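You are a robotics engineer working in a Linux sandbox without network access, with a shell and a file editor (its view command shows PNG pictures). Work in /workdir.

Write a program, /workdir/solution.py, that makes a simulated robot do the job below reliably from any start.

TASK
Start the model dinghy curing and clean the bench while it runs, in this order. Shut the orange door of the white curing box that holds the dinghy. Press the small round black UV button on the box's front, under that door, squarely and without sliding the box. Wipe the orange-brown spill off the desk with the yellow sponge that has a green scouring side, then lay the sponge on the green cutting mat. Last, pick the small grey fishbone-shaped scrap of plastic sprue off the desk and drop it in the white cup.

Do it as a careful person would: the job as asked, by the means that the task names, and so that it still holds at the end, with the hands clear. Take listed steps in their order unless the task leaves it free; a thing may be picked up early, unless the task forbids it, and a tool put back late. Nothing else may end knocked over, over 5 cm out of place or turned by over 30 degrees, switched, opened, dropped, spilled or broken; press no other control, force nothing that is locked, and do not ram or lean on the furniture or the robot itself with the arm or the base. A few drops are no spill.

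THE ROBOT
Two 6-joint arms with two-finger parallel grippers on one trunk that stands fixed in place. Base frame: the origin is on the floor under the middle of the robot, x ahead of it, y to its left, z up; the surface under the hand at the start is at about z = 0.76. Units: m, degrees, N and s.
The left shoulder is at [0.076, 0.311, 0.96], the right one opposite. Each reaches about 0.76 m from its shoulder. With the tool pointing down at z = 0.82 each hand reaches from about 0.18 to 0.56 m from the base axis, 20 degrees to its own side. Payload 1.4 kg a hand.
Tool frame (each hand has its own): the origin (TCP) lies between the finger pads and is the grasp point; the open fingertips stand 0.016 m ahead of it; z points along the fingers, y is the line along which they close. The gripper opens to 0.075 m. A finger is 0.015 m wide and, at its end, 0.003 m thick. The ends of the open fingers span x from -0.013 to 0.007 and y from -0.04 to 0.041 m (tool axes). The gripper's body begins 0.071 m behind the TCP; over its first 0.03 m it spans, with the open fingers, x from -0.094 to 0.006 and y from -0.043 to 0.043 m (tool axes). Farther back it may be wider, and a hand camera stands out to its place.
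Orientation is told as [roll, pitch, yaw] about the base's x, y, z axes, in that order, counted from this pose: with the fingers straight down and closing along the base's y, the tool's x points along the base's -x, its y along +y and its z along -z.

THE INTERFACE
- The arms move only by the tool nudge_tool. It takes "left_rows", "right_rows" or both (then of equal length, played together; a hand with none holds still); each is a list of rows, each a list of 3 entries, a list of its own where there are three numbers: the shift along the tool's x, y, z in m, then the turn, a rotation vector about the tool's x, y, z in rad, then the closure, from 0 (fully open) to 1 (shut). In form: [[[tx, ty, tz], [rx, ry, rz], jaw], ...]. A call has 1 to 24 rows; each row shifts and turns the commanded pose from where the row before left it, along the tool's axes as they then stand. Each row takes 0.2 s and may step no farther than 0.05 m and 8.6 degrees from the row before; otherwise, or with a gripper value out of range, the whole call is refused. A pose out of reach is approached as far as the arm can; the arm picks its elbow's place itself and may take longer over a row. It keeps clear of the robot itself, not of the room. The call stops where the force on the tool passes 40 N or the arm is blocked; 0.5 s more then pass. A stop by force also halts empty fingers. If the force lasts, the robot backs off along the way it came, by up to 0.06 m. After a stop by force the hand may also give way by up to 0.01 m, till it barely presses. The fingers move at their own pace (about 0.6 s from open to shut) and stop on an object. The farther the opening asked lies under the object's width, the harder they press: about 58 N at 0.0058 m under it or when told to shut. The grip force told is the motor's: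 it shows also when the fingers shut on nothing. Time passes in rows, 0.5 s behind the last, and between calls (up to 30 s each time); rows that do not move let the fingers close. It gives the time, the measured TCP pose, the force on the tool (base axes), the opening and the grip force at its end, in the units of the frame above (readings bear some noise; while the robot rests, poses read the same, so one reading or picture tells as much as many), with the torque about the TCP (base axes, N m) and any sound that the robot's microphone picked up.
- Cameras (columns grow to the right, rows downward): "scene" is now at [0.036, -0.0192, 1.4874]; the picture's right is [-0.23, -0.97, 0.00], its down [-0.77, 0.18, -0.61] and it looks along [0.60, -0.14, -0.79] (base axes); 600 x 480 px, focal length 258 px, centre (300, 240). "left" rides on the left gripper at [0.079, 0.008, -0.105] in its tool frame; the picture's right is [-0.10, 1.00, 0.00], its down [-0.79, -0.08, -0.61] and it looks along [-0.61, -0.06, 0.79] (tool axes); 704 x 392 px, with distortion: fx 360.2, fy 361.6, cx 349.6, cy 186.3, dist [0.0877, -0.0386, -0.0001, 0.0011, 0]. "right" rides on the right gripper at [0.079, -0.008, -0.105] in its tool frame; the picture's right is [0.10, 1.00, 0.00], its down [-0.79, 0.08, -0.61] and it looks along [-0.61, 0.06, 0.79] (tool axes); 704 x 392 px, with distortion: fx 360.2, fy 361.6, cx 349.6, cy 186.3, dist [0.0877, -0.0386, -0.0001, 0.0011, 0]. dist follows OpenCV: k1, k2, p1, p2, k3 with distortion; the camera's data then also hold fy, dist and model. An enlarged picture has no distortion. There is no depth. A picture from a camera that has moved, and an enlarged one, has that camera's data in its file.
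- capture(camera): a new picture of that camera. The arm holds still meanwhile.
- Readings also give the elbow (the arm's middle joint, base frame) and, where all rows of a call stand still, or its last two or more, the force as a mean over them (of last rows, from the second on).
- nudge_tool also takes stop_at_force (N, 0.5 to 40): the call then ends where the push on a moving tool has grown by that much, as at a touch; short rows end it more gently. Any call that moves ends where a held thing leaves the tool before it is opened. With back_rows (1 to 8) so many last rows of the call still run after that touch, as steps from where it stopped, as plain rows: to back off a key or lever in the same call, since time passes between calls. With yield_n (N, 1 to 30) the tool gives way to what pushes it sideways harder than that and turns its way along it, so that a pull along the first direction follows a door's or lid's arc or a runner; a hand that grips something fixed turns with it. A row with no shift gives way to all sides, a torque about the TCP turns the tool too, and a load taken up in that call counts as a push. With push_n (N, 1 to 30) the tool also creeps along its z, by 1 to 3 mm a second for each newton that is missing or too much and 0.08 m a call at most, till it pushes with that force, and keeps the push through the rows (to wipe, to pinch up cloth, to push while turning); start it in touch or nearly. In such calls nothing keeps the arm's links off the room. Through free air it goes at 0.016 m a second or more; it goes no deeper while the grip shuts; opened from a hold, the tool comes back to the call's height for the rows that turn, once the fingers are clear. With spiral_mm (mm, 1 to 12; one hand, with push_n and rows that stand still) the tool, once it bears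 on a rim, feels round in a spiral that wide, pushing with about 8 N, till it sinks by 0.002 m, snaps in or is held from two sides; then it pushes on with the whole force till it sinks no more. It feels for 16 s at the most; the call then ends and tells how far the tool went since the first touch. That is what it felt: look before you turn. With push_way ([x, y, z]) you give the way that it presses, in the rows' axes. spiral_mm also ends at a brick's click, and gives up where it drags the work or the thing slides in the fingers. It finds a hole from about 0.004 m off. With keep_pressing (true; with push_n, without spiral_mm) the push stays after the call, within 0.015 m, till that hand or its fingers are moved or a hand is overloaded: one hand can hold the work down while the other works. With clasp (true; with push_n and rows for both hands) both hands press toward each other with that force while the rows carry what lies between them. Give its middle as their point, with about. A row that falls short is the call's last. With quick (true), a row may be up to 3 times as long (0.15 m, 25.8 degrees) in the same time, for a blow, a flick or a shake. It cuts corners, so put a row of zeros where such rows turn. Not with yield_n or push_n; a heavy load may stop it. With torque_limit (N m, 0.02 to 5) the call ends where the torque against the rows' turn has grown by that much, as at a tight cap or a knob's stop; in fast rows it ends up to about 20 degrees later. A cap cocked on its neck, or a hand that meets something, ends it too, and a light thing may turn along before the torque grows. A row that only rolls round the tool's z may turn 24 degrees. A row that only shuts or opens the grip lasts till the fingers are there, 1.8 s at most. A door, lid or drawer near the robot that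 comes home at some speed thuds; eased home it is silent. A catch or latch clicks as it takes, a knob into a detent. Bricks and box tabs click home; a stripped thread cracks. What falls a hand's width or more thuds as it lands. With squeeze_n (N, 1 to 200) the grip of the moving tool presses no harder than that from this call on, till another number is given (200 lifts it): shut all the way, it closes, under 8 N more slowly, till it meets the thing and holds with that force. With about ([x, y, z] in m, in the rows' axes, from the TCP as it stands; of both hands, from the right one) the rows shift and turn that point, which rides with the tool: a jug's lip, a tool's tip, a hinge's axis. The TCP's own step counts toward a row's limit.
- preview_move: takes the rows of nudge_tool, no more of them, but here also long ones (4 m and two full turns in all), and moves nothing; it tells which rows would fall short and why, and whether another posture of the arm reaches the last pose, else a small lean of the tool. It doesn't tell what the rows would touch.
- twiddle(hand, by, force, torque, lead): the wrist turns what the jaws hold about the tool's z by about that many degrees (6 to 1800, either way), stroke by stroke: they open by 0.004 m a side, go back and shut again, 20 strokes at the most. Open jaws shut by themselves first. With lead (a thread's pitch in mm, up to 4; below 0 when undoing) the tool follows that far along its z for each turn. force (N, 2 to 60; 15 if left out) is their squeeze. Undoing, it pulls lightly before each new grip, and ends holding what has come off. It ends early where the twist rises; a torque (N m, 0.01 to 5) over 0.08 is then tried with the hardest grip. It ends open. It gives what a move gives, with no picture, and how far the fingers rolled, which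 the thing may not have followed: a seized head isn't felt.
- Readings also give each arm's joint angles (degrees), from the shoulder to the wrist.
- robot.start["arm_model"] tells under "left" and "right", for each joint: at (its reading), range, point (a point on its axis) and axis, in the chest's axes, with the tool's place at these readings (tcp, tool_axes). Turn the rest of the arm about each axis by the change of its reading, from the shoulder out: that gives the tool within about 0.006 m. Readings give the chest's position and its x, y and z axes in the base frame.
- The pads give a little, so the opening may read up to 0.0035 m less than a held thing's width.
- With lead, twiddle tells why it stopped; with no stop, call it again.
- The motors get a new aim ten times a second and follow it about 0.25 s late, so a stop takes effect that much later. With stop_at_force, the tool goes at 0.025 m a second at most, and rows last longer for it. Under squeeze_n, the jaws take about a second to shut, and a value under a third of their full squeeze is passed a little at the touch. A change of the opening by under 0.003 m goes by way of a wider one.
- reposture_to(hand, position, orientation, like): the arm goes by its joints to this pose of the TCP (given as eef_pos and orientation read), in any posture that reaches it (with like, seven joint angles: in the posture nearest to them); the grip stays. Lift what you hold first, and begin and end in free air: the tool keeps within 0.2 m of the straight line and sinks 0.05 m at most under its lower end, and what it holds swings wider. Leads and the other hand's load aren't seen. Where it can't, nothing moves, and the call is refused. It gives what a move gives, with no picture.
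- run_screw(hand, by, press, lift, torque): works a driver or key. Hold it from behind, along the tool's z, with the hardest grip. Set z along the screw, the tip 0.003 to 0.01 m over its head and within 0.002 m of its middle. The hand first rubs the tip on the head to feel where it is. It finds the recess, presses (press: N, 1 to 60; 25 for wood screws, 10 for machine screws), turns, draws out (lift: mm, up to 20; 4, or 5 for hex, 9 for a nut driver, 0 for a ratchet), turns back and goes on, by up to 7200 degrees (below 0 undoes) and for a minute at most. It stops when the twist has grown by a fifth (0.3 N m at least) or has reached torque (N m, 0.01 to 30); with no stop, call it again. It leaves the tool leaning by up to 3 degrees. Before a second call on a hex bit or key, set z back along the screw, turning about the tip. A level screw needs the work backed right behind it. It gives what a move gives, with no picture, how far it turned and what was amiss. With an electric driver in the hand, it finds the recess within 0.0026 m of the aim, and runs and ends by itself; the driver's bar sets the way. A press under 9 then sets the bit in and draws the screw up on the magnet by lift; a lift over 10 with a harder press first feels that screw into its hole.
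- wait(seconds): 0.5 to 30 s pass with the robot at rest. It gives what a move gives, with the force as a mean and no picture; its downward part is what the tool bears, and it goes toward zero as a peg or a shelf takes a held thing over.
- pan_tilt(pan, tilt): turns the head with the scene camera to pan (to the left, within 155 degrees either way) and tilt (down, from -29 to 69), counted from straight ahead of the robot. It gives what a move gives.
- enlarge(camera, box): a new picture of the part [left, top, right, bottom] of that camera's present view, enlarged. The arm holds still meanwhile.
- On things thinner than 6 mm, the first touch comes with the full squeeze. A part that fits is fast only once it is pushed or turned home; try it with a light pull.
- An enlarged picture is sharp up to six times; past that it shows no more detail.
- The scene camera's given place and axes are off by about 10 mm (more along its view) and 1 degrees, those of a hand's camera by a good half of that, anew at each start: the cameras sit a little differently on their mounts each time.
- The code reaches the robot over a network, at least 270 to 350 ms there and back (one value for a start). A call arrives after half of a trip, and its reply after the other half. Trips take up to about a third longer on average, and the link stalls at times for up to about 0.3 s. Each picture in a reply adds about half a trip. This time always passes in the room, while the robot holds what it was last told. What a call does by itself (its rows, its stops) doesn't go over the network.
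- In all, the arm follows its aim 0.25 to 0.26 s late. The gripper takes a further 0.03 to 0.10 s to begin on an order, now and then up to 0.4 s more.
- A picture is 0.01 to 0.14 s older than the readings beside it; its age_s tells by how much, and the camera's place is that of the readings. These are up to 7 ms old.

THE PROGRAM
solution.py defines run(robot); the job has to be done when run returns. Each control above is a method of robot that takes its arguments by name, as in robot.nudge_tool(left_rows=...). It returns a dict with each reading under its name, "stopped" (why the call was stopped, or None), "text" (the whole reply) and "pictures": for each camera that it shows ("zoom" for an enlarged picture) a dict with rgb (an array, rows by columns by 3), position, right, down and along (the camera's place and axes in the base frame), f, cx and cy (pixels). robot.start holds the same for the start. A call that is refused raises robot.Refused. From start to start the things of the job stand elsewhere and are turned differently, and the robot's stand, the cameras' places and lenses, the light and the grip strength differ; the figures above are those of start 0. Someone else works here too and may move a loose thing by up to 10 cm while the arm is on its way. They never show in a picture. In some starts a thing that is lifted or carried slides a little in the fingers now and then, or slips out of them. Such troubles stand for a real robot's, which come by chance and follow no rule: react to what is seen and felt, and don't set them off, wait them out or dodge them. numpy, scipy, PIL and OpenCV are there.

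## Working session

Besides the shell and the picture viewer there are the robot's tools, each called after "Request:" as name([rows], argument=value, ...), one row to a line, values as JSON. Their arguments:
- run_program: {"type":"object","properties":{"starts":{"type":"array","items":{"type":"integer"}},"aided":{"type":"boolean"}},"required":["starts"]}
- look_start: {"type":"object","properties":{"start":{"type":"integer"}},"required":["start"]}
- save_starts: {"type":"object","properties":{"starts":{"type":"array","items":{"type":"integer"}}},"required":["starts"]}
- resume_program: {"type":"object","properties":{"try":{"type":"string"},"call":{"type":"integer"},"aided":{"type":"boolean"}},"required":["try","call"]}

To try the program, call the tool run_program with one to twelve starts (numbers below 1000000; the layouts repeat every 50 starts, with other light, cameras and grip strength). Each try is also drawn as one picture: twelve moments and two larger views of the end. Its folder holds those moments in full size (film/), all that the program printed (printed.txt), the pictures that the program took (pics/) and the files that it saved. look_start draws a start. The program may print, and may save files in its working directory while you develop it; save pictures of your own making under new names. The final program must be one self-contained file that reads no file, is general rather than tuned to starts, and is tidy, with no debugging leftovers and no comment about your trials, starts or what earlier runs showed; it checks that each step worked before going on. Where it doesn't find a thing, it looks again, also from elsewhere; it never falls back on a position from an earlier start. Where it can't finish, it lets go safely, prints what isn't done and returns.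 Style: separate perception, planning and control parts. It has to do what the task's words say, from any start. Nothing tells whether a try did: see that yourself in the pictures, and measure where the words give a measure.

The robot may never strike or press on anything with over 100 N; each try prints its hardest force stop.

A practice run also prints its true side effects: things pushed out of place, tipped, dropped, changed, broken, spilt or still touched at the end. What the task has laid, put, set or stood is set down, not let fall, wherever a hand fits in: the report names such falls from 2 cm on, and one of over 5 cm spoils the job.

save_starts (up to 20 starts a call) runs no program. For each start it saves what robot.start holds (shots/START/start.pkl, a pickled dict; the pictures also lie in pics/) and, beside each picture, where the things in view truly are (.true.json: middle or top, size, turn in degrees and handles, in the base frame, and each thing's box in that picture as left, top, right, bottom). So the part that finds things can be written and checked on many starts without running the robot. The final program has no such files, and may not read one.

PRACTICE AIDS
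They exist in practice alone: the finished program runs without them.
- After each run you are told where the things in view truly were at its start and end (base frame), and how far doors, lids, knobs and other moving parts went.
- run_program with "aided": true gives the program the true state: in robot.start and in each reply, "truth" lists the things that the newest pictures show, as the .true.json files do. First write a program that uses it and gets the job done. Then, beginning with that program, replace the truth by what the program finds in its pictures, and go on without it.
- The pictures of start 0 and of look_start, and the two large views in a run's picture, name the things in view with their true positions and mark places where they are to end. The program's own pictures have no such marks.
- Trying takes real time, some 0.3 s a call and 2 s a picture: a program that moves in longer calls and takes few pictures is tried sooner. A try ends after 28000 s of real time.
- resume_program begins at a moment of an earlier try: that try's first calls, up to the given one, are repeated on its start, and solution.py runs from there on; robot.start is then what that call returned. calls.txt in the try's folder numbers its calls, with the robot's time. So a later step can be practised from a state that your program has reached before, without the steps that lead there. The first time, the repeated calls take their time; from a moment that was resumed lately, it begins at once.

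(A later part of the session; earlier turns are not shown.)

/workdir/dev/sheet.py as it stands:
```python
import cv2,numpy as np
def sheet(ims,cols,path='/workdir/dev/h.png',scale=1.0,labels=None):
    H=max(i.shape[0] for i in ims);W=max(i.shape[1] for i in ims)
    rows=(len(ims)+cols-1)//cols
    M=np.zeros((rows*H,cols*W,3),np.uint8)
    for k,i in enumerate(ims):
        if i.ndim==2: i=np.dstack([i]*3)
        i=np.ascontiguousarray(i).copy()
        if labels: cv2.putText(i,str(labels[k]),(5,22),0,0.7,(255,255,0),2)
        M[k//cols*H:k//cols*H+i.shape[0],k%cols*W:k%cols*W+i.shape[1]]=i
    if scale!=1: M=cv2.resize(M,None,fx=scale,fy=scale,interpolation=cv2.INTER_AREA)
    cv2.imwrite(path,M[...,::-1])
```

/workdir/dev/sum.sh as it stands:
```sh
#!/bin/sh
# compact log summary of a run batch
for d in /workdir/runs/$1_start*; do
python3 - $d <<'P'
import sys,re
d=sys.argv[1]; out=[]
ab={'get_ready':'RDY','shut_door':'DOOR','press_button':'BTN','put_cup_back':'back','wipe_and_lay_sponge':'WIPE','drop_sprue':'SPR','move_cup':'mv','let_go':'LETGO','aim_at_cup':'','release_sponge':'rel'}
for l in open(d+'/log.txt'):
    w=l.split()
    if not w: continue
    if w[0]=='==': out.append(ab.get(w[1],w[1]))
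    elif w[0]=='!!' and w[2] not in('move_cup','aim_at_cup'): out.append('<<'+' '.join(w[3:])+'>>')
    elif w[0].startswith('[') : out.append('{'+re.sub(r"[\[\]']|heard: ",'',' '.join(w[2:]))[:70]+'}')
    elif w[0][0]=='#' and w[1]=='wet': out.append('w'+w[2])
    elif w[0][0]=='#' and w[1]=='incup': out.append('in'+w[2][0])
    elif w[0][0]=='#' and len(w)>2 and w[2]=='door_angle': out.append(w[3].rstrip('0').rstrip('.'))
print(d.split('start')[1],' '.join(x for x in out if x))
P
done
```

```bash
cd /workdir && cat src/d_ctrl.py
```

```text
# =============================================================================
# Control
# =============================================================================

class Head:
    """Aims the head camera and takes its pictures."""

    def __init__(self, robot):
        self.robot, self.correction, self.frame, self.direction = robot, np.eye(4), None, None

    @property
    def eye(self):
        return self.frame.pose[:3, 3]

    def _view(self, reply, key):
        picture = reply["pictures"][key]
        return View(picture, camera_pose(picture) @ self.correction)

    def turn(self, pan, tilt):
        if self.direction != (pan, tilt):
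            self.robot.pan_tilt(pan=pan, tilt=tilt)
            self.frame, self.direction = self._view(self.robot.capture(camera="scene"), "scene"), (pan, tilt)

    def correct(self, correction):
        self.correction = self.correction @ correction
        self.frame = self.frame.seen_from(self.frame.pose @ correction)

    def close_up(self, point, radius):
        """An enlarged picture that shows about that far to both sides of the point."""
        size = np.array(self.frame.rgb.shape[1::-1])
        depth = (point - self.eye) @ self.frame.pose[:3, 2]
        half = np.array([5, 4]) * np.clip(round(self.frame.focal[0] * radius / depth / 5), 10, 40)
        middle = np.clip(self.frame.project(point), half, size - half).astype(int)
        box = np.r_[middle - half, middle + half].tolist()
        return self._view(self.robot.enlarge(camera="scene", box=box), "zoom")


class Hand:
    """Moves one arm. Poses given to it and told by it are true ones, as far as it is calibrated.

    It keeps two postures: the aim, where the arm is meant to be, and the command, which the robot was
    given. They differ by a trim that makes up for the soft joints.
    """

    MAX_ROWS = 24

    def __init__(self, robot, name):
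        self.robot, self.name = robot, name
        self.nominal = self.arm = Arm(1 if name == "left" else -1)
        self.reply, self.jaw, self.sounds = robot.start, 0.0, ""
        self.mount = self.told_mount = None
        self.aim = self.command = self.joints
        self.command_is_known = True
        self.taken_at, self.load = None, ()

    @property
    def read_pose(self):
        return rigid(rotation("xyz", self.reply[self.name + "_orientation"]) @ TOOL_DOWN,
                     self.reply[self.name + "_eef_pos"])

    @property
    def joints(self):
        return self.nominal.joints(self.read_pose)

    @property
    def pose(self):
        return self.arm.pose(self.joints)

    @property
    def goal(self):
        return self.arm.pose(self.aim)

    @property
    def opening(self):
        return self.reply[self.name + "_finger_gap"]

    @property
    def force(self):
        return np.array(self.reply[self.name + "_force"])

    @property
    def is_shut(self):
        return self.opening < 0.012

    def still_holds(self):
        """Whether some of what the fingers took is between them, once they have come to rest."""
        before = np.inf
        while self.taken_at is not None and before - self.opening > 0.002:
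            before, self.reply = self.opening, self.robot.wait(seconds=1.5)
        return self.taken_at is not None and self.opening > 0.003

    def look(self):
        picture = self.robot.capture(camera=self.name)["pictures"][self.name]
        if self.mount is None:
            self.mount = self.told_mount = np.linalg.inv(self.read_pose) @ camera_pose(picture)
        return View(picture, self.pose @ self.mount)

    def _send(self, rows, **options):
        self.reply = self.robot.nudge_tool(**{self.name + "_rows": rows}, **options)
        self.sounds = " ".join(line for line in self.reply["text"].splitlines() if line.startswith("heard"))
        if self.reply["stopped"] or "out of reach" in self.reply["text"]:
            self.aim = self.command = self.joints
            self.command_is_known = False
            raise Trouble("the %s arm was stopped: %s" % (self.name, self.reply["stopped"] or "out of reach"))

    def _command(self, path):
        """Command joint postures, one row each."""
        path = np.clip(path, Arm.LOW + 0.5, Arm.HIGH - 0.5)
        poses = self.nominal.pose(np.vstack([self.command, path]))
        poses = np.concatenate([poses[:1]] + [between(a, b, 0.048, 8.4) for a, b in zip(poses, poses[1:])])
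        steps = np.linalg.inv(poses[:-1]) @ poses[1:]
        turns = Rotation.from_matrix(steps[:, :3, :3]).as_rotvec()
        rows = [[shift.tolist(), turn.tolist(), self.jaw] for shift, turn in zip(steps[:, :3, 3], turns)]
        for first in range(0, len(rows), self.MAX_ROWS):
            self._send(rows[first:first + self.MAX_ROWS])
        self.command = path[-1]

    def follow(self, path, keep_trim=False):
        """Run along joint postures. The trim is kept or faded out."""
        if self.arm.slack(path).min() < -3.0:
            raise Trouble("a pose is out of reach")
        fade = np.ones(len(path)) if keep_trim else np.linspace(1, 0, len(path) + 1)[1:]
        self._command(path + fade[:, None] * (self.command - self.aim))
        self.aim = path[-1]
        if self.taken_at is not None and self.is_shut:
            raise Trouble("the %s hand has lost what it held" % self.name)

    def line(self, *poses, step=0.02, keep_trim=False):
        """Go straight from pose to pose, by step a row."""
        corners = [self.goal, *poses]
        way = np.concatenate([between(a, b, step, 6.0) for a, b in zip(corners, corners[1:])])
        self.follow(self.arm.joints(way), keep_trim)

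    def travel(self, pose, solids):
        """Go to a pose through free air."""
        opening = max(self.opening, FULL_OPENING * (1 - self.jaw))
        path = plan_transit(self.arm, self.aim, pose, solids, opening, self.load)
        self.follow(np.vstack([path[1:-1:2], path[-1]]))

    def settle(self, tolerance=0.003, tries=2):
        """Trim the command until the soft joints have brought the tool to its goal."""
        for _ in range(tries):
            if np.linalg.norm(self.pose[:3, 3] - self.goal[:3, 3]) > tolerance:
                trim = self.command - self.aim + 0.75 * (self.aim - self.joints)
                self._command(self.aim + np.clip(trim, -4.0, 4.0)[None])

    def straddle(self, grasp):
        """Lower the open fingers to a grasp. They are centred above it first, lest one catch on the thing's edge."""
        self.line(drawn_back(grasp, 0.035), step=0.008)
        self.settle(0.0015, tries=3)
        self.line(grasp, step=0.006, keep_trim=True)
        self.settle()

    def press_till_click(self, start, way, reach):
        """Creep from start along a direction until a key clicks, or something resists that is no key."""
        pushes = []
        for depth in np.arange(0.0, reach, 0.0012):
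            self.line(shifted(start, depth * way), keep_trim=True)
            pushes.append(-self.force @ way)
            if "click" in self.sounds:
                return self._press_home(way, np.median(pushes) + 4.0)
            if len(pushes) > 3 and pushes[-1] > np.median(pushes) + 5.0:
                return

    def _press_home(self, way, most_push):
        """Take a key a little beyond its click, but no harder than that."""
        at_click = self.pose[:3, 3]
        for _ in range(3):
            self.line(shifted(self.goal, 0.0006 * way), keep_trim=True)
            if (self.pose[:3, 3] - at_click) @ way > 0.0005 or -self.force @ way > most_push:
                return

    def renew_command(self):
        """After a stop the robot's command is only roughly known: give the aim as an absolute pose."""
        pose = self.nominal.pose(self.aim)
        angles = Rotation.from_matrix(pose[:3, :3] @ TOOL_DOWN).as_euler("xyz", degrees=True)
        self.reply = self.robot.reposture_to(hand=self.name, position=pose[:3, 3].tolist(),
                                             orientation=angles.tolist(), like=self.reply[self.name + "_joint angles"])
        self.command, self.command_is_known = self.aim, True

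    def open_to(self, opening):
        self.jaw, self.taken_at, self.load = float(np.clip(1 - opening / FULL_OPENING, 0, 1)), None, ()
        self._send([[[0, 0, 0], [0, 0, 0], self.jaw]] * 2)

    def shut(self, force):
        self.jaw = 1.0
        self._send([[[0, 0, 0], [0, 0, 0], self.jaw]] * 4, squeeze_n=force)

    def grip(self, name, force, narrowest, widest):
        """Shut the fingers with that force on a thing whose width lies between the two."""
        self.shut(force)
        self.taken_at = self.pose
        if not narrowest < self.opening < widest:
            raise Trouble("the %s was missed" % name)
```

```bash
cd /workdir && cat src/e_job.py
```

```text
# =============================================================================
# The job
# =============================================================================

HEAD_DIRECTIONS = ((3.0, 55.0), (25.0, 50.0), (-20.0, 50.0), (3.0, 42.0))
FINDERS = {"cup": find_cup, "sponge": find_sponge, "sprue": find_sprue}
NEAR_FINDERS = {"cup": trace_cup, "sponge": partial(find_sponge, near=True), "sprue": partial(find_sprue, near=True)}
ONE_DROP, FEW_DROPS = 2e-5, 8e-5
TRIES = 8


class Job:
    """Each step first looks whether it is done. If not, it acts; it is then called again."""

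    def __init__(self, robot):
        self.head, self.bench = Head(robot), Bench()
        self.left, self.right = Hand(robot, "left"), Hand(robot, "right")
        self.arms, self.home_direction = [], None
        self.idle_display = self.stained = None
        self.cup_home, self.cup_turn = None, 0.0
        self.cup_was_missed = self.sponge_taken = self.sprue_taken = False

    def hand_of(self, arm):
        return self.left if arm.side > 0 else self.right

    # ---- Looking ----------------------------------------------------------------

    def park(self):
        for hand in (self.left, self.right):
            if apart(hand.goal, rest_pose(hand.arm)) > 0.05:
                hand.travel(rest_pose(hand.arm), self.bench.solids())
            if not hand.command_is_known:
                hand.renew_command()

    def box_view(self):
        return self.head.close_up(apply(self.bench.box, [-0.03, 0.0, 0.1]), 0.17)

    def map_fixtures(self):
        """Find the mat, calibrate the head camera on it, and find the box and its door."""
        bench, head = self.bench, self.head
        for direction in HEAD_DIRECTIONS:
            head.turn(*direction)
            try:
                mat = rough_mat(head.frame)
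                correction, bench.mat = calibrate_head(head.close_up(mat[:3, 3], 0.21), mat)
            except Trouble:
                continue
            head.correct(correction)
            bench.box = find_box(head.frame, [0.6, 0.0], 0.45)
            if bench.box is not None:
                bench.box = find_box(self.box_view(), bench.box[:3, 3], 0.03)
            if bench.box is not None:
                self.home_direction = direction
                return
        raise DeadEnd("not found: mat or box")

    def desk_views(self, from_elsewhere):
        """Views of the desk, each with the point that it is aimed at: by the head, and then from elsewhere."""
        mat, box = self.bench.mat[:3, 3], self.bench.box[:3, 3]
        middles = [0.5 * (mat + box) - [0.13, -0.08, 0.0], mat + [0.05, 0.05, 0.0], box - [0.25, -0.1, 0.0]]
        for middle in middles:
            yield self.head.close_up(middle, 0.3), middle
        if from_elsewhere:
            for direction in HEAD_DIRECTIONS[1:3]:
                self.head.turn(*direction)
                view = self.head.close_up(middles[0], 0.3)
                self.head.turn(*self.home_direction)
                yield view, middles[0]
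            for arm, middle in itertools.product(self.arms, (box - [0.12, 0.0, 0.0], middles[0], middles[1])):
                pose = overview_pose(arm, middle, 0.0)
                if arm.slack(arm.joints(pose))[0] > 2.0:
                    self.hand_of(arm).travel(pose, self.bench.solids())
                    view = self.hand_of(arm).look()
                    self.park()
                    yield view, middle

    def survey(self, *needed):
        """With the arms parked, bring the loose things' poses up to date. Those needed are searched for."""
        self.park()
        missing = set(FINDERS)
        for count, (view, middle) in enumerate(self.desk_views(from_elsewhere=True), 1):
            for name in sorted(missing):
                pose = FINDERS[name](view, middle, 0.36)
                if pose is not None:
                    setattr(self.bench, name, pose)
                    missing.remove(name)
            if not missing or (count >= 3 and missing.isdisjoint(needed)):
                return
        raise DeadEnd("not found: " + ", ".join(sorted(missing.intersection(needed))))

    def map_spill(self):
        for view, middle in self.desk_views(from_elsewhere=True):
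            self.stained = find_spill(view, middle, 0.25)
            if self.stained is not None:
                self.bench.spill = self.stained[is_wet(view, self.stained[None])[0]]
                return
        raise DeadEnd("not found: spill")

    def look_at_spill(self, overlooked):
        """Bring up to date what is left of the spill. Drops of less than that area count as none."""
        wet = self.stained[is_wet(self.head.close_up(self.stained.mean(0), 0.15), self.stained[None])[0]]
        self.bench.spill = wet if len(wet) * SPILL_GRID ** 2 > overlooked else wet[:0]

    def check_cup(self, hand):
        """Before the hand goes low: is the cup, if the head can see its place, still there?

        The arm's shadow can hide the cup too, so a cup that is merely not seen stops the hand only once.
        """
        if self.bench.cup is None:
            return
        place = self.bench.cup[:3, 3]
        seen = find_cup(self.head.close_up(place, 0.16), place, 0.12)
        outline = place + grid([-CUP_RADIUS, CUP_RADIUS], [-CUP_RADIUS, CUP_RADIUS], [0.0, CUP_HEIGHT]).reshape(-1, 3)
        in_sight = hidden_part(hand.arm, hand.joints, hand.load, self.head.eye, outline)[0] == 0.0
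        if seen is None and in_sight and not self.cup_was_missed:
            self.cup_was_missed = True
            raise Trouble("the cup is not where it was")
        if seen is not None and apart(seen, self.bench.cup) > 0.025:
            raise Trouble("the cup has been moved")

    def sprue_shows_in_cup(self):
        """Unless the sprue is seen on the desk, look into the cup: with the head, then from above with a hand."""
        self.bench.sprue = None
        self.survey("cup")
        if self.bench.sprue is not None:
            return False
        place = self.bench.cup[:3, 3]
        if sprue_is_in_cup(self.head.close_up(place, 0.06), self.bench.cup):
            return True
        for arm in self.arms:
            pose = plan_look_into_cup(arm, self.bench)
            if pose is not None:
                self.hand_of(arm).travel(pose, self.bench.solids())
                view = self.hand_of(arm).look()
                self.park()
                seen = trace_cup(view, place, 0.03)
                if seen is not None and sprue_is_in_cup(view, seen):
                    return True
        return False

    def calibrate(self, hand):
        """Find the hand camera's true place by the fingertips, then the arm's true shape by the mat."""
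        views, joints = [], []
        hand.open_to(FULL_OPENING)
        for turn in (-20.0, 20.0, 0.0, -35.0, 35.0):
            hand.travel(overview_pose(hand.arm, self.bench.mat[:3, 3], turn), self.bench.solids())
            views.append(hand.look())
            joints.append(hand.joints)
            mount = calibrate_mount(views, hand.told_mount, hand.opening) if len(views) > 1 else None
            if mount is not None:
                arm = calibrate_arm(hand.arm.side, list(zip(joints, map(mat_outline, views))), mount, self.bench.mat)
                if arm is not None:
                    hand.arm, hand.mount = arm, mount
                    self.arms.append(arm)
                    return
        raise Trouble("the %s arm could not be calibrated" % hand.name)

    # ---- Taking and leaving things ----------------------------------------------

    def home_in(self, hand, name, grasp, opening):
        """Bring the open hand close over a grasp, going by its own camera.

        Tells where the thing appears to the hand, and the grasp on it there.
        """
        seen = expected = getattr(self.bench, name)
        grip = np.linalg.inv(expected) @ grasp
        self.bench.tried_grasps.append(grasp)
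        hand.open_to(opening)
        hand.travel(approach(grasp)[0], self.bench.solids())
        if name != "cup":
            self.check_cup(hand)
        for reach in (0.035, 0.015, 0.015):
            before, seen = seen, NEAR_FINDERS[name](hand.look(), seen[:3, 3], reach)
            if seen is None:
                raise Trouble("the %s is not where it was" % name)
            turn = (yaw_of(seen) - yaw_of(expected) + 90.0) % 180.0 - 90.0
            if abs(turn) > 20.0 or apart(seen, expected) > 0.035:
                raise Trouble("the %s has been moved" % name)
            seen = on_desk(seen[0, 3], seen[1, 3], yaw_of(expected) + turn, seen[2, 3])
            if reach < 0.02 and apart(seen, before) < 0.004:
                break
            hand.line(approach(seen @ grip)[1], step=0.012)
        return seen, seen @ grip

    def withdraw(self, hand, opening):
        hand.open_to(opening)
        hand.line(hand.pose, plan_withdrawal(hand.arm, hand.pose, self.bench.solids(), opening), step=0.012)

    def release_sponge(self, hand):
        """Lift the open fingers off the sponge and feel whether it clings to them. If so, take it down again."""
        for _ in range(3):
            hand.open_to(FULL_OPENING)
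            down = hand.pose
            hand.line(down, shifted(drawn_back(down, 0.025), 0.022 * UP), step=0.008)
            hand.shut(8.0)
            if hand.is_shut:
                return self.withdraw(hand, 0.0)
            hand.taken_at = down
            hand.line(down, step=0.005)
        raise Trouble("the sponge clings to the fingers")

    def let_go(self):
        """Lower what a hand still holds to the desk, draw the hands back and park them."""
        for hand in (self.left, self.right):
            if apart(hand.goal, rest_pose(hand.arm)) < 0.05:
                continue
            if hand.still_holds():
                if abs(hand.goal[2, 2] - hand.taken_at[2, 2]) > 0.1:
                    hand.travel(shifted(hand.taken_at, 0.05 * UP), self.bench.solids())
                hand.line(shifted(hand.goal, (hand.taken_at[2, 3] - hand.goal[2, 3] - 0.002) * UP), step=0.005)
                hand.open_to(FULL_OPENING)
            self.withdraw(hand, FULL_OPENING * (1 - hand.jaw))
        self.park()

    def move_cup(self, places, turns=(0.0, -30.0, 30.0, -60.0, 60.0), place_costs=0.0):
        """Carry the cup, just clear of the desk, to one of the places. Tells to which."""
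        bench = self.bench
        arm, grasp, place, turn = plan_cup_move(self.arms, bench, places, turns, place_costs)
        hand, shift = self.hand_of(arm), place - bench.cup[:3, 3]
        seen, grasp = self.home_in(hand, "cup", grasp, FULL_OPENING)
        hand.straddle(grasp)
        hand.grip("cup", 8.0, 0.044, 0.062)
        if self.cup_home is None:
            self.cup_home = bench.cup
        way = [carried(hand.pose, seen[:3, 3], part * shift, part * turn) for part in np.linspace(0.0, 1.0, 5)]
        try:
            hand.line(*[shifted(pose, CUP_LIFT * UP) for pose in way], step=0.008)
            hand.line(shifted(way[-1], -0.004 * UP), step=0.003)
            hand.settle(tries=1)
        finally:
            moved = hand.pose @ np.linalg.inv(hand.taken_at)
            bench.cup = on_desk(*apply(moved, bench.cup[:3, 3])[:2])
            self.cup_turn += yaw_of(moved)
        bench.tried_grasps.clear()
        self.withdraw(hand, FULL_OPENING)
        return place

    def make_room_for(self, plan):
        """Move the cup to where it lets the plan succeed. Tells whether there is such a place."""
        places = cup_places_that_allow(plan, self.arms, self.bench)
        if len(places):
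            self.move_cup(places)
        return len(places) > 0

    def drag_sprue_nearer(self):
        arm, touch, shift = plan_sprue_drag(self.arms, self.bench)
        hand = self.hand_of(arm)
        _, touch = self.home_in(hand, "sprue", touch, SPRUE_OPENING)
        hand.open_to(0.0)
        hand.line(shifted(touch, 0.01 * UP), step=0.008)
        hand.settle()
        hand.line(shifted(touch, -0.005 * UP), shifted(touch, shift - 0.005 * UP), step=0.004, keep_trim=True)
        self.withdraw(hand, 0.0)

    def carry_sponge(self, hand, held, end):
        start = hand.goal @ held
        hand.line(*plan_low_carry(hand.arm, self.bench, held, shifted(start, (end[2, 3] - start[2, 3]) * UP), end))

    # ---- Steps ------------------------------------------------------------------

    def get_ready(self):
        self.park()
        if self.home_direction is None:
            self.map_fixtures()
        self.bench.door_angle = find_door_angle(self.box_view(), self.bench.box) or 0.0
        if not self.arms:
            self.calibrate(self.left)
            self.park()
        if self.stained is None:
            self.map_spill()
        if len(self.arms) < 2:
            self.calibrate(self.right)
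        return True

    def cup_is_clear_of_box(self):
        """Stands the cup aside if the door would hit it or it bars the way to the button."""
        bench, arm = self.bench, self.left.arm
        self.survey("cup")
        if cup_gap_to_start(arm, bench, bench.cup[None, :3, 3])[0] > 0.012:
            return True
        places = free_cup_places(bench)
        try:
            self.move_cup(places[cup_gap_to_start(arm, bench, places) > 0.025])
        except DeadEnd:
            if not DOOR_SHUT < bench.door_angle < DOOR_WIDE - 15.0:
                raise
            self.open_door_wide()
        return False

    def open_door_wide(self):
        """Makes way for a hand to a cup that stands behind the door."""
        bench, hand = self.bench, self.left
        way = door_way(door_pull_pose, bench.box, bench.door_angle - 10.0, DOOR_WIDE)
        hand.open_to(0.0)
        hand.travel(shifted(way[0], 0.05 * UP), bench.solids())
        hand.line(*way, step=0.006)
        bench.door_angle = DOOR_WIDE
        hand.line(way[-3], shifted(way[-3], 0.06 * UP), step=0.008)

    def shut_door(self):
        bench, hand = self.bench, self.left
        self.park()
        angle = find_door_angle(self.box_view(), bench.box)
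        if angle is None:
            raise Trouble("the door is not to be seen")
        bench.door_angle = angle
        if angle < DOOR_SHUT:
            return True
        if not self.cup_is_clear_of_box():
            return False
        aimed = 13.0
        way = door_way(door_push_pose, bench.box, angle + 14.0, aimed)
        hand.open_to(0.0)
        hand.travel(drawn_back(way[0], 0.02), bench.solids())
        self.check_cup(hand)
        hand.line(*way, step=0.01)
        before = np.inf
        for _ in range(8):
            angle = find_door_angle(self.box_view(), bench.box)
            if angle is None or angle < 0.4 or before - 0.3 < angle < DOOR_SHUT or aimed < -10.0:
                break
            before, aimed = angle, aimed - (angle - 3.0 if angle > 5.0 else angle)
            hand.line(door_push_pose(bench.box, aimed), step=0.003 if angle > 5.0 else 0.0005)
        bench.door_angle = angle or 0.0
        self.withdraw(hand, 0.0)
        return False

    def press_button(self):
        bench, hand = self.bench, self.left
        if bench.door_angle >= DOOR_SHUT:
            raise DeadEnd("the UV light is not to be started with the door open")
        self.park()
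        display = read_display(self.box_view(), bench.box)
        if self.idle_display is None:
            self.idle_display = display
        if (display * self.idle_display).sum() < 0.8:
            return True
        if not self.cup_is_clear_of_box():
            return False
        roll = plan_press(hand.arm, bench)
        hand.open_to(0.0)
        hand.travel(press_way(bench.box, roll)[0], bench.solids())
        self.check_cup(hand)
        seen = self.sight_button(hand, button_views(bench.box, roll), bench.box)
        seen = self.sight_button(hand, [press_pose(seen, roll, 0.026, aside=aside) for aside in (0.0, -0.008)], seen)
        hand.line(press_pose(seen, roll, 0.009), step=0.006, keep_trim=True)
        hand.settle(0.002)
        hand.press_till_click(press_pose(seen, roll, 0.005), seen[:3, 0], 0.014)
        hand.line(press_pose(seen, roll, 0.015, 0.006), press_pose(seen, roll, 0.06, 0.035), step=0.012)
        return False

    def sight_button(self, hand, poses, box):
        """Look from one pose after the other until the button shows. Tells where the box appears to the hand."""
        for pose in poses:
            hand.line(pose, step=0.008, keep_trim=True)
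            hand.settle(0.002)
            seen = find_button(hand.look(), box)
            if seen is not None:
                return seen
        raise Trouble("the button is not to be seen")

    def put_cup_back(self):
        """To where it was taken from or, if the hand has no room there, close by."""
        if self.cup_home is None:
            return True
        self.survey("cup")
        if apart(self.bench.cup, self.cup_home) < 0.01 and abs(self.cup_turn) < 15.0:
            self.cup_home = None
            return True
        places = spots(self.cup_home[:3, 3], 0.02, 0.01).reshape(-1, 3)
        misses = np.linalg.norm(places - self.cup_home[:3, 3], axis=1)
        self.cup_home = on_desk(*self.move_cup(places, [-self.cup_turn], 1.5 * misses)[:2])
        return False

    def wipe_and_lay_sponge(self):
        bench = self.bench
        self.survey("sponge")
        if self.sponge_taken:
            self.look_at_spill(FEW_DROPS)
        corners = apply(np.linalg.inv(bench.mat) @ bench.sponge, grid([-0.5, 0.5], [-0.5, 0.5], [0.0]) * SPONGE_SIZE)
        if not len(bench.spill) and (np.abs(corners[..., :2]) < MAT_SIZE[:2] / 2).all():
            return True
        plan = plan_sponge_grasp(self.arms, bench)
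        if plan is None:
            if not self.make_room_for(plan_sponge_grasp):
                raise DeadEnd("the sponge is out of reach")
            return False
        hand = self.hand_of(plan[0])
        seen, grasp = self.home_in(hand, "sponge", plan[1], FULL_OPENING)
        hand.straddle(grasp)
        hand.grip("sponge", 15.0, 0.02, 0.068)
        held, offset = np.linalg.inv(hand.pose) @ seen, seen[:3, 3] - bench.sponge[:3, 3]
        hand.load, bench.sponge, self.sponge_taken = sponge_load(held), None, True
        for depth in (0.008, 0.01, 0.012, 0.014):
            if not len(bench.spill):
                break
            strokes = shifted(plan_wipe(hand.arm, bench, held)[0], offset)
            self.carry_sponge(hand, held, strokes[0])
            self.check_cup(hand)
            hand.line(*shifted(strokes @ np.linalg.inv(held), -depth * UP), step=0.01)
            aside = plan_step_aside(hand.arm, bench, shifted(hand.goal, (depth + SPONGE_LIFT) * UP), hand.load,
                                    self.head.eye, self.stained[::7])
            self.carry_sponge(hand, held, shifted(aside @ held, -SPONGE_LIFT * UP))
            self.look_at_spill(ONE_DROP)
        end = plan_laying(hand.arm, bench, held)[0]
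        self.carry_sponge(hand, held, shifted(end, offset))
        hand.line(shifted(end @ np.linalg.inv(held), offset - 0.003 * UP), step=0.005)
        bench.sponge = end
        self.release_sponge(hand)
        return False

    def drop_sprue(self):
        bench = self.bench
        if self.sprue_taken and self.sprue_shows_in_cup():
            return True
        self.survey("sprue", "cup")
        plan = plan_sprue_grasp(self.arms, bench)
        if plan is None:
            if not self.make_room_for(plan_sprue_grasp):
                self.drag_sprue_nearer()
            return False
        hand = self.hand_of(plan[0])
        seen, grasp = self.home_in(hand, "sprue", plan[1], SPRUE_OPENING)
        hand.line(shifted(grasp, 0.008 * UP), step=0.008)
        hand.settle()
        hand.line(shifted(grasp, -0.006 * UP), step=0.004, keep_trim=True)
        hand.grip("sprue", 20.0, 0.018, 0.032)
        held = np.linalg.inv(grasp) @ seen
        hand.load, self.sprue_taken = sprue_load(held), True
        hand.line(shifted(grasp, 0.05 * UP), step=0.008)
        way = self.aim_at_cup(hand, held)
        hand.line(shifted(hand.goal, max(way[0][2, 3] - hand.goal[2, 3], 0.0) * UP), way[0], step=0.012)
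        hand.settle()
        hand.line(way[1], step=0.008)
        hand.settle()
        hand.line(way[2], step=0.005, keep_trim=True)
        hand.open_to(SPRUE_OPENING)
        hand.line(shifted(hand.goal, 0.035 * UP), step=0.008)
        self.withdraw(hand, SPRUE_OPENING)
        return False

    def aim_at_cup(self, hand, held):
        """Carry the sprue near the cup. Tells the way into it, going by the hand's camera."""
        bench = self.bench
        for side in (1, -1, 1):
            way, spare = plan_drop(hand.arm, bench, held)
            if spare < 0.002:
                raise Trouble("the cup is out of reach")
            hand.travel(plan_cup_view(hand.arm, bench, held, way[0], side), bench.solids())
            seen = trace_cup(hand.look(), bench.cup[:3, 3], 0.035)
            if seen is not None and apart(seen, bench.cup) < 0.035:
                return shifted(way, seen[:3, 3] - bench.cup[:3, 3])
            nearby = spots(bench.cup[:3, 3], 0.12, 0.03).reshape(-1, 3)
            hand.travel(plan_step_aside(hand.arm, bench, shifted(hand.taken_at, 0.09 * UP), hand.load,
                                        self.head.eye, nearby), bench.solids())
            seen = find_cup(self.head.close_up(bench.cup[:3, 3], 0.2), bench.cup[:3, 3], 0.15)
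            if seen is None:
                break
            bench.cup = seen
        raise Trouble("the cup is not where it was")

    def attempt(self, step):
        """Call a step until it finds itself done, letting go safely after each trouble."""
        for _ in range(TRIES):
            try:
                if step():
                    return True
            except Exception as trouble:
                print("Trouble:", trouble)
                self.recover()
                if isinstance(trouble, DeadEnd):
                    break
        return False

    def recover(self):
        for _ in range(3):
            try:
                return self.let_go()
            except Exception as trouble:
                print("Trouble while letting go:", trouble)


def run(robot):
    job = Job(robot)
    steps = [("shut the door", job.shut_door),
             ("press the UV button", job.press_button),
             (None, job.put_cup_back),  # May be left till the end if something is in its way.
             ("wipe the spill and lay the sponge on the mat", job.wipe_and_lay_sponge),
             ("drop the sprue in the cup", job.drop_sprue),
             ("put the cup back", job.put_cup_back)]
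    ready = job.attempt(job.get_ready)
    not_done = [name for name, step in steps if not (ready and job.attempt(step)) and name]
    job.recover()
    print("Not done: " + "; ".join(not_done) if not_done else "All done.")
```

```bash
cd /workdir && dev/sum.sh 037 | cut -c1-400; echo; awk '/== drop_sprue/{p=1} p' runs/037_start215/log.txt | cut -c1-200
```

```text
186 RDY 50 w604 DOOR 50 mv DOOR 50 9.25 3.5 {thud} 0.75 0.75 DOOR 0.5 BTN {click} BTN back mv back WIPE w0 rel WIPE w0 SPR SPR inT back LETGO
202 RDY 49.75 w599 DOOR 49.75 mv <<the cup is not where it was>> LETGO DOOR 49.75 mv DOOR 49.75 11.75 3.25 0.25 DOOR 0.25 BTN {click} BTN back mv back WIPE mv WIPE w0 rel WIPE w0 SPR SPR inT back mv back LETGO
206 RDY 50.25 w548 DOOR 50.25 mv DOOR 50.25 11.25 3.75 {thud} 0.5 0.75 DOOR 0.25 BTN {click} BTN back mv back WIPE w0 rel WIPE w0 SPR SPR inT back LETGO
209 RDY 49.75 w544 DOOR 49.75 mv DOOR 49.75 14.5 3.75 0.75 0.75 DOOR 0.75 BTN {click} BTN back mv back WIPE w0 rel WIPE w0 SPR SPR inT back LETGO
210 RDY 49.75 w584 DOOR 49.75 mv <<the cup is not where it was>> LETGO DOOR 49.75 10.25 3 0.75 0.75 DOOR 0.5 BTN {click} BTN back WIPE <<the cup has been moved>> LETGO WIPE w363 w0 rel WIPE w0 SPR SPR inT back LETGO
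213 RDY 50 w591 DOOR 50 mv DOOR 50 7.75 4 0.75 0.75 DOOR 0.75 BTN {click} BTN back mv back WIPE w1 rel WIPE w1 SPR SPR inT back LETGO
215 RDY 50 w545 DOOR 50 mv DOOR 50 12.75 3.25 0.75 0.75 DOOR 0.75 BTN {click} BTN back mv <<the cup is not where it was>> LETGO back mv back WIPE w0 rel WIPE w0 SPR <<the sprue was missed>> LETGO SPR <<not found: sprue>> LETGO back LETGO
219 RDY 49.75 w550 DOOR 49.75 mv DOOR 49.75 12.5 3 0.25 DOOR 0.25 BTN {click} BTN back mv back WIPE <<the cup has been moved>> LETGO WIPE w489 w0 rel WIPE w0 SPR SPR inT back LETGO
227 RDY 49.75 w595 DOOR 49.75 mv DOOR 49.75 13 4 0.5 0.5 DOOR 0.5 BTN {click} BTN back mv back WIPE w0 rel WIPE w0 SPR SPR inT back LETGO
231 RDY 49.75 w589 DOOR 49.75 mv DOOR 49.75 6.25 3.75 0.5 0.75 DOOR 0.25 BTN {click} BTN back mv back WIPE w28 <<the cup has been moved>> LETGO WIPE <<not found: sponge>> LETGO SPR SPR inT back LETGO
233 RDY 50.25 w589 DOOR 50.25 mv DOOR 50.25 8.5 3.75 0.75 0.75 DOOR 0.5 BTN {click} BTN back mv back WIPE w0 rel WIPE w0 SPR SPR inT back LETGO
236 RDY 49.75 w587 DOOR 49.75 mv DOOR 49.75 10.25 3.5 0.75 0.75 DOOR 0.75 BTN {click} BTN back mv back WIPE w0 rel WIPE w0 SPR SPR inT back LETGO

== drop_sprue t261 call 136
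 #56 t261 cup [483.7 106.8 760. ] 0 0.73
 #57 t261 sponge [415.1 -88.1 760. ] 61 0.78
 #58 t261 sprue [522.2 292.7 760. ] 8 0.08
   138 ope l t265.8 pos [ 215.3  523.6 1013.7] err [ 4.  -1.4  1.4] lat -4.0 F [0.3, 1.6, 0.3] gap 0.0442 0.0
   139 fol l t269.3 pos [505.3 286.8 841.8] err [ 0.  -3.6  3.2] lat -3.5 F [-0.1, -0.5, 0.7] gap 0.0442 0.1
 #59 t269 cup [483.8 106.8 760. ] 0 0.78
 #60 t269 sprue* [525.8 296.  757.3] 7 0.11
   142 fol l t272.2 pos [525.9 291.6 813.3] err [-1.6 -4.6  3.2] lat -4.4 F [-4.7, -0.2, 1.8] gap 0.0442 0.1
 #61 t272 sprue* [526.  297.2 756.3] 8 0.11
   144 fol l t274.7 pos [540.9 295.5 783.2] err [-1.6 -3.9  3.5] lat -3.6 F [-3.3, 0.1, 1.7] gap 0.0442 0.1
   145 set l t275.7 pos [542.  298.8 780.8] err [-0.5 -0.6  1.1] lat -0.5 F [-4.9, -0.6, -0.1] gap 0.0442 0.0
   146 fol l t277.4 pos [543.8 299.3 774.2] err [ 1.4 -0.2  8.5] lat -0.3 F [-4.9, -0.9, 4.0] gap 0.0442 0.1
   147 shu l t281.2 pos [549.7 298.3 773.9] err [ 7.3 -1.1  8.3] lat -2.1 F [-2.2, -1.1, 3.6] gap 0.0029 22.5
!! Trouble drop_sprue the sprue was missed
== let_go t281 call 147
   149 ope l t284.8 pos [549.8 298.4 773.9] err [ 7.4 -1.   8.3] lat -2.0 F [-1.9, 0.1, 2.8] gap 0.0029 22.4
   150 fol l t287.2 pos [531.1 295.3 844.1] err [-1.  -1.2 -7.1] lat -1.0 F [4.1, -0.8, -1.5] gap 0.0029 21.9
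   151 fol l t290.9 pos [ 212.3  525.9 1014.9] err [1.1 0.9 2.6] lat -0.2 F [-0.8, -0.8, -0.8] gap 0.0029 22.6
== drop_sprue t291 call 151
 #62 t291 cup [483.7 106.8 760. ] 0 0.73
 #63 t291 sponge [415.1 -88.1 760. ] 61 0.78
 #64 t291 sprue None 0.03
 #65 t291 sprue None 0.03
 #66 t291 sprue None 0.03
 #67 t298 sprue None 0.03
 #68 t303 sprue None 0.03
   165 fol l t306.5 pos [ 322.2  268.  1012. ] err [ 1.7 -1.4  0.5] lat -1.2 F [3.6, -0.1, 2.1] gap 0.0028 21.5
   167 fol l t310.0 pos [ 212.8  522.8 1013.5] err [ 1.6 -2.2  1.2] lat -2.6 F [0.8, 1.3, 0.5] gap 0.0028 22.2
 #69 t310 sprue None 0.03
   168 fol l t314.0 pos [ 239.2  215.9 1014. ] err [ 2.4 -1.2  2.5] lat 0.1 F [2.7, -0.8, 3.4] gap 0.0029 23.2
   170 fol l t318.5 pos [ 214.4  520.6 1012.7] err [ 3.2 -4.4  0.5] lat -5.2 F [-0.7, -2.9, -1.3] gap 0.0029 22.6
 #70 t318 sprue None 0.01
   171 fol l t323.1 pos [ 356.    30.8 1015. ] err [ 2.3 -0.6  3.6] lat 1.1 F [-2.3, 0.9, -1.2] gap 0.0029 22.9
   173 fol l t327.8 pos [ 212.9  521.4 1014.4] err [ 1.6 -3.6  2.1] lat -3.4 F [3.1, 3.7, 3.9] gap 0.0029 23.1
 #71 t328 sprue None 0.03
   174 fol r t332.4 pos [368.8  55.2 989. ] err [-0.9 -2.2  5.2] lat -0.8 F [-4.8, -5.5, -1.7] gap 0.0746 0.0
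   176 fol r t337.6 pos [ 221.2 -520.4 1012.4] err [ 1.4 -0.4 -1.9] lat 0.9 F [1.9, -1.4, 2.2] gap 0.0746 0.1
 #72 t338 sprue None 0.03
   177 fol r t342.2 pos [ 279.6  -46.5 1012.1] err [-1.7 -3.7  0.7] lat -1.2 F [-2.4, -4.3, -3.9] gap 0.0746 0.1
   179 fol r t347.2 pos [ 220.1 -520.  1014.6] err [0.3 0.1 0.3] lat 0.3 F [3.4, -2.4, 3.3] gap 0.0746 0.0
 #73 t347 sprue None 0.02
   180 fol r t350.9 pos [ 308.9 -196.1 1010.6] err [ 0.5 -0.6 -0.9] lat -0.8 F [-0.5, 0.4, 0.8] gap 0.0746 0.0
   182 fol r t354.9 pos [ 217.5 -518.9 1014.1] err [-2.2  1.1 -0.2] lat -1.3 F [-1.5, 3.7, -3.0] gap 0.0746 0.1
 #74 t355 sprue None 0.02
!! Trouble drop_sprue not found: sprue
== let_go t355 call 182
== put_cup_back t355 call 182
== let_go t355 call 182
```

```bash
cd /workdir && awk '/== put_cup_back/{p=1} p' runs/037_start231/log.txt | cut -c1-200 | head -120; cat dev/show.py
```

```text
== put_cup_back t150 call 81
 #30 t150 cup [393.2  49.8 760. ] 0 0.76
 #31 t150 sponge [292.5 -16.4 760. ] 51 0.91
 #32 t150 sprue [310.2 242.6 760. ] -63 0.10
== move_cup t150 call 82
   83 ope l t153.8 pos [ 188.5  528.1 1009.4] err [-0.5 -2.3 -5.2] lat -0.8 F [0.7, 1.0, -0.3] gap 0.0752 0.0
   84 fol l t158.2 pos [387.4  35.3 879.3] err [-0.7 -0.4  2.3] lat 0.5 F [-5.9, 3.9, -0.9] gap 0.0752 0.1
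 #33 t158 _cup* [389.5  65.8 752. ] 0 0.63
   86 fol l t160.6 pos [389.9  60.  842.9] err [ 1.8 -2.   3.9] lat -2.3 F [3.4, -2.9, 0.2] gap 0.0752 0.1
 #34 t161 _cup* [386.1  62.3 757.9] 0 0.64
   88 fol l t162.3 pos [387.3  59.3 842.9] err [ 2.6  0.7 -2. ] lat -2.2 F [3.2, -0.4, -1.8] gap 0.0752 0.1
 #35 t162 _cup* [385.1  60.3 759.2] 0 0.65
>> straddle
   90 fol l t163.9 pos [387.   59.6 841.4] err [ 1.9 -0.7  0.2] lat -2.1 F [2.6, -1.7, 0.0] gap 0.0752 0.0
   93 set l t167.2 pos [385.1  60.5 840.9] err [-0.   0.2 -0.3] lat 0.1 F [6.7, -3.1, -1.4] gap 0.0752 0.0
   94 fol l t169.3 pos [388.5  58.2 816.4] err [ 3.5 -2.2 10.2] lat -4.0 F [0.9, 0.1, 1.3] gap 0.0752 0.1
   95 set l t170.4 pos [385.2  60.  808.6] err [ 0.2 -0.4  2.4] lat -0.3 F [-0.1, 0.5, 1.7] gap 0.0752 0.0
<< straddle
   97 shu l t174.2 pos [385.3  60.2 808.2] err [ 0.3 -0.2  2. ] lat -0.3 F [1.1, 0.0, 1.8] gap 0.0532 9.3
   98 fol l t178.0 pos [457.5  86.8 820. ] err [-0.   0.6  3.8] lat 0.2 F [-7.1, 2.3, 0.9] gap 0.0532 9.4
   99 fol l t179.7 pos [459.8  85.8 811.8] err [ 2.2 -0.4  7.6] lat -2.3 F [-1.0, 1.0, 2.3] gap 0.0532 9.5
   100 set l t180.8 pos [459.2  86.3 807.8] err [1.6 0.1 3.6] lat -1.5 F [-5.2, 2.2, 1.7] gap 0.0532 9.4
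   101 ope l t182.3 pos [459.2  86.3 807.8] err [1.6 0.1 3.6] lat -1.5 F [-1.2, 0.5, 2.0] gap 0.0746 0.1
   102 fol l t184.8 pos [456.5  88.8 880.1] err [-1.3  2.  -7.7] lat 2.1 F [1.1, -0.4, -0.4] gap 0.0746 0.1
== put_cup_back t185 call 102
   103 fol l t189.1 pos [ 189.1  532.6 1014. ] err [ 0.1  2.2 -0.6] lat 1.1 F [1.3, -0.5, -0.9] gap 0.0746 0.0
 #37 t189 cup [467.7  70.3 760. ] 0 0.74
 #38 t189 sponge [292.5 -16.4 760. ] 51 0.91
 #39 t189 sprue [310.1 242.6 760. ] -64 0.10
== wipe_and_lay_sponge t189 call 104
 #40 t189 cup [467.7  70.3 760. ] 0 0.74
 #41 t189 sponge [292.5 -16.4 760. ] 51 0.91
 #42 t189 sprue [310.2 242.6 760. ] -63 0.10
   106 ope l t193.8 pos [ 188.3  532.3 1013.9] err [-0.7  1.8 -0.7] lat 1.6 F [2.0, 1.9, 0.9] gap 0.0746 0.0
   108 fol l t202.0 pos [327.5  28.7 838.4] err [1.5 3.7 4.6] lat -1.2 F [-4.3, 3.2, 0.3] gap 0.0746 0.1
 #43 t202 cup None 0.28
 #44 t202 sponge* [294.9  -8.8 764.2] 50 0.81
   111 fol l t204.9 pos [316.7  13.1 826.3] err [4.5 1.4 6.1] lat 2.6 F [1.8, -0.5, 0.4] gap 0.0746 0.0
 #45 t205 sponge* [295.4  -9.3 764.3] 49 0.79
>> straddle
   113 fol l t206.6 pos [310.6   9.3 822.7] err [1.7 3.1 4. ] lat -0.7 F [-3.8, 2.3, -0.2] gap 0.0746 0.0
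   115 set l t208.8 pos [308.7   6.3 818.3] err [-0.2  0.1 -0.3] lat -0.2 F [-3.4, 3.7, 1.2] gap 0.0746 0.0
   116 fol l t210.9 pos [297.4  -9.4 796.3] err [ 2.  -0.1  6. ] lat 1.6 F [-0.4, 2.5, 3.2] gap 0.0747 0.1
   117 set l t212.1 pos [293.5  -8.9 789.2] err [-1.9  0.4 -1.2] lat -1.7 F [-3.7, 2.9, 2.0] gap 0.0746 0.1
<< straddle
   119 shu l t217.7 pos [295.9 -12.5 787. ] err [ 0.5 -3.2 -3.3] lat 2.4 F [-0.2, 1.4, 1.7] gap 0.0251 8.9
   120 fol l t222.1 pos [407.3 147.6 805.4] err [-2.1 -0.4 -3.6] lat -1.8 F [1.2, -0.3, -1.4] gap 0.0251 8.6
 #47 t222 cup None 0.43
   123 fol l t232.4 pos [344.8 109.6 785.8] err [12.5  1.1  6.7] lat 9.7 F [3.9, -0.6, 0.1] gap 0.0251 9.6
   124 fol l t237.1 pos [361.4 229.1 810.1] err [-0.8  0.6  1. ] lat -0.1 F [-2.5, 0.9, -0.8] gap 0.0251 9.3
 #48 wet 28
   126 fol l t242.0 pos [354.4 141.6 810.2] err [0.5 3.5 1.2] lat 0.5 F [-3.7, 1.3, 0.4] gap 0.0251 9.3
 #49 t242 cup [493.4  78.9 760. ] 0 0.86
!! Trouble wipe_and_lay_sponge the cup has been moved
== let_go t242 call 127
   129 fol l t247.1 pos [358.7 139.7 790.7] err [4.8 1.6 5.6] lat 4.9 F [-0.6, 0.1, 1.8] gap 0.0251 8.8
   130 ope l t248.8 pos [357.8 137.9 789.6] err [ 4.  -0.1  4.5] lat 4.0 F [-0.5, 0.8, 2.1] gap 0.075 0.0
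   131 ope l t250.2 pos [357.8 137.9 789.6] err [ 4.  -0.1  4.5] lat 4.0 F [0.3, 0.2, 1.9] gap 0.075 0.2
   132 fol l t252.7 pos [355.4 174.7 853.9] err [-1.6  1.3 -4. ] lat -1.7 F [-0.8, -0.7, -4.2] gap 0.075 0.1
   134 fol l t259.8 pos [ 189.3  530.7 1012.6] err [ 0.3  0.3 -2. ] lat -0.1 F [-1.3, -2.3, -4.7] gap 0.075 0.1
== wipe_and_lay_sponge t260 call 134
 #50 t260 cup [493.4  79.4 760. ] 0 0.79
 #51 t260 sponge None 0.37
 #52 t260 sprue [310.2 242.6 760. ] -63 0.10
 #53 t260 sponge None 0.10
 #54 t260 sponge None 0.37
 #55 t267 sponge None 0.39
 #56 t272 sponge None 0.35
   148 fol l t275.9 pos [ 329.4  223.8 1012.2] err [-0.9  0.9  0.8] lat 0.6 F [-1.0, 0.1, -0.6] gap 0.075 0.0
   150 fol l t280.1 pos [ 191.8  531.5 1016.7] err [2.7 1.1 2. ] lat -1.7 F [1.3, -1.0, -0.6] gap 0.075 0.1
 #57 t280 sponge None 0.16
   151 fol l t284.3 pos [ 249.8  165.1 1012.9] err [ 4.2 -0.5  1.5] lat 1.9 F [5.1, -1.0, 2.9] gap 0.075 0.1
   153 fol l t289.1 pos [ 187.5  528.6 1017.1] err [-1.6 -1.9  2.5] lat 0.3 F [-1.6, -4.2, -2.8] gap 0.075 0.0
 #58 t289 sponge None 0.35
   154 fol l t293.6 pos [333.3  -2.4 986.8] err [-0.7  3.7  3.1] lat 2.0 F [-5.0, 5.2, -2.7] gap 0.075 0.1
   156 fol l t298.8 pos [ 190.8  534.3 1016.8] err [1.7 3.9 2.1] lat 0.6 F [3.4, 3.0, 1.4] gap 0.075 0.1
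 #59 t299 sponge None 0.06
   157 fol r t303.1 pos [367.4  -6.2 984.7] err [ 0.6 -3.   1. ] lat -2.5 F [0.0, -0.5, 0.2] gap 0.0752 0.0
   159 fol r t307.9 pos [ 223.2 -515.4 1013.2] err [ 2.4 -0.9 -1.6] lat 1.5 F [3.5, -3.1, 2.7] gap 0.0752 0.0
 #60 t308 sponge None 0.10
   160 fol r t312.3 pos [ 272.7 -102.3 1011.3] err [-1.2 -1.2 -0.1] lat 0.0 F [-3.7, -4.7, -3.2] gap 0.0752 0.0
   162 fol r t317.3 pos [ 221.9 -517.9 1014.9] err [ 1.1 -3.4  0.1] lat -0.9 F [2.1, -2.1, 2.1] gap 0.0752 0.1
 #61 t317 sponge None 0.26
   163 fol r t320.7 pos [ 298.2 -239.6 1011. ] err [ 0.7  0.5 -0.4] lat 0.3 F [4.4, 1.8, 2.3] gap 0.0752 0.0
   165 fol r t324.6 pos [ 218.6 -513.9 1013.7] err [-2.1  0.6 -1.1] lat -1.5 F [-1.6, 2.5, -2.5] gap 0.0752 0.1
 #62 t325 sponge None 0.20
!! Trouble wipe_and_lay_sponge not found: sponge
== let_go t325 call 165
== drop_sprue t325 call 165
 #63 t325 cup [493.4  79.4 760. ] 0 0.79
 #64 t325 sponge None 0.36
 #65 t325 sprue [310.2 242.7 760. ] -64 0.10
 #66 t325 sponge None 0.10
 #67 t325 sponge None 0.36
   169 ope l t330.7 pos [ 190.6  533.  1016.5] err [1.5 2.5 1.9] lat 0.1 F [1.2, 2.4, 2.0] gap 0.0448 0.0
   171 fol l t337.6 pos [316.9 237.1 852.5] err [ 4.  -0.2  6.5] lat 3.5 F [1.1, -0.4, 1.8] gap 0.0439 0.0
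 #68 t338 cup [493.4  79.  760. ] 0 0.87
 #69 t338 sprue* [295.2 248.5 760.7] -64 0.10
   174 fol l t340.6 pos [306.9 233.4 821.8] err [4.1 0.1 5. ] lat 3.7 F [-0.7, 1.1, 1.7] gap 0.0439 0.1
 #70 t341 sprue* [295.3 248.  760.2] -64 0.11
   176 fol l t343.2 pos [308.6 228.4 788.5] err [ 4.1 -0.8  4.4] lat 3.3 F [-1.5, 1.0, 1.8] gap 0.0439 0.1
   177 set l t344.3 pos [305.8 229.1 785.2] err [ 1.3 -0.1  1. ] lat 1.2 F [1.2, 1.0, 2.7] gap 0.0439 0.1
   178 fol l t345.9 pos [306.9 228.4 775.3] err [ 2.4 -0.8  5.1] lat 1.8 F [1.9, -0.9, 6.5] gap 0.0439 0.2
   179 shu l t349.0 pos [303.1 228.2 774.9] err [-1.4 -0.9  4.8] lat -1.7 F [-3.0, 0.5, 6.6] gap 0.0253 16.4
   180 fol l t351.3 pos [302.3 230.2 823.5] err [-2.2  1.  -2.7] lat -1.5 F [0.1, -0.3, -2.5] gap 0.0253 16.6
== aim_at_cup t351 call 180
   181 fol l t354.4 pos [398.7  65.9 855.2] err [3.2 0.1 5.9] lat 1.5 F [0.3, 1.2, 3.1] gap 0.0253 16.3
 #71 t354 _cup* [491.6  92.  760.6] 0 0.51
   183 fol l t358.9 pos [497.  92. 907.] err [1.2 2.  3.3] lat 2.4 F [-2.2, 0.2, 1.7] gap 0.0253 16.4
   184 set l t359.9 pos [497.3  90.2 903.7] err [1.5 0.3 0. ] lat 0.9 F [-2.0, 1.2, 2.7] gap 0.0253 16.2
   185 fol l t361.6 pos [498.9  91.1 880.5] err [3.1 1.1 4.8] lat 2.4 F [-0.2, -0.4, 2.1] gap 0.0253 16.1
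   186 set l t362.7 pos [496.7  91.1 876.8] err [0.9 1.1 1.1] lat 1.4 F [0.0, 0.2, 2.0] gap 0.0253 16.1
   187 fol l t364.8 pos [489.9  93.  849.6] err [ 0.9 -0.3  2.3] lat 0.2 F [0.1, -0.1, 2.8] gap 0.0253 16.1
   190 ope l t367.4 pos [489.6  93.6 849.4] err [0.6 0.3 2. ] lat 0.5 F [0.6, 0.1, 1.8] gap 0.0443 0.0
   191 fol l t369.4 pos [489.1  95.2 875. ] err [ 0.2  2.  -7.4] lat 1.9 F [-1.6, 0.2, -3.5] gap 0.0443 0.0
   192 ope l t370.7 pos [489.2  95.2 875.2] err [ 0.3  2.  -7.2] lat 1.9 F [-0.8, -0.4, -4.1] gap 0.0443 0.0
   193 fol l t372.8 pos [476.3 102.8 922.5] err [ 3.3 -0.3 -1.4] lat 1.2 F [1.6, -1.6, -1.6] gap 0.0443 0.0
== drop_sprue t373 call 193
   194 fol l t377.1 pos [ 190.7  529.6 1010.4] err [ 1.6 -0.8 -4.2] lat -1.8 F [0.9, 0.1, -3.7] gap 0.0443 0.0
 #74 t377 cup [493.2  78.6 760. ] 0 0.82
import sys,pickle,cv2,glob; sys.path.insert(0,'/workdir/dev')
from sheet import sheet
def load(run):
    L=pickle.load(open(glob.glob(f'/workdir/runs/{run}*/log.pkl')[0],'rb'))
    for e in L:
        if e['pic']['rgb'].ndim<3: e['pic']['rgb']=cv2.imdecode(e['pic']['rgb'],1)
    return L
if __name__=='__main__':
    tags=sys.argv[2].split(','); cols=int(sys.argv[3]) if len(sys.argv)>3 else 3; sc=float(sys.argv[4]) if len(sys.argv)>4 else 1
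    S=[(r,i,e) for r in sys.argv[1].split(',') for i,e in enumerate(load(r)) if e['tag'] in tags or str(i) in tags or (e.get('kw',{}).get('near') and e['tag'][5:]+'*' in tags) or (e['tag']=='trace_cup' and 'cup*' in tags)]
    sheet([e['pic']['rgb'] for r,i,e in S],cols,scale=sc,labels=[f"{r[-3:]} {i} {e['tag']}" for r,i,e in S])
```

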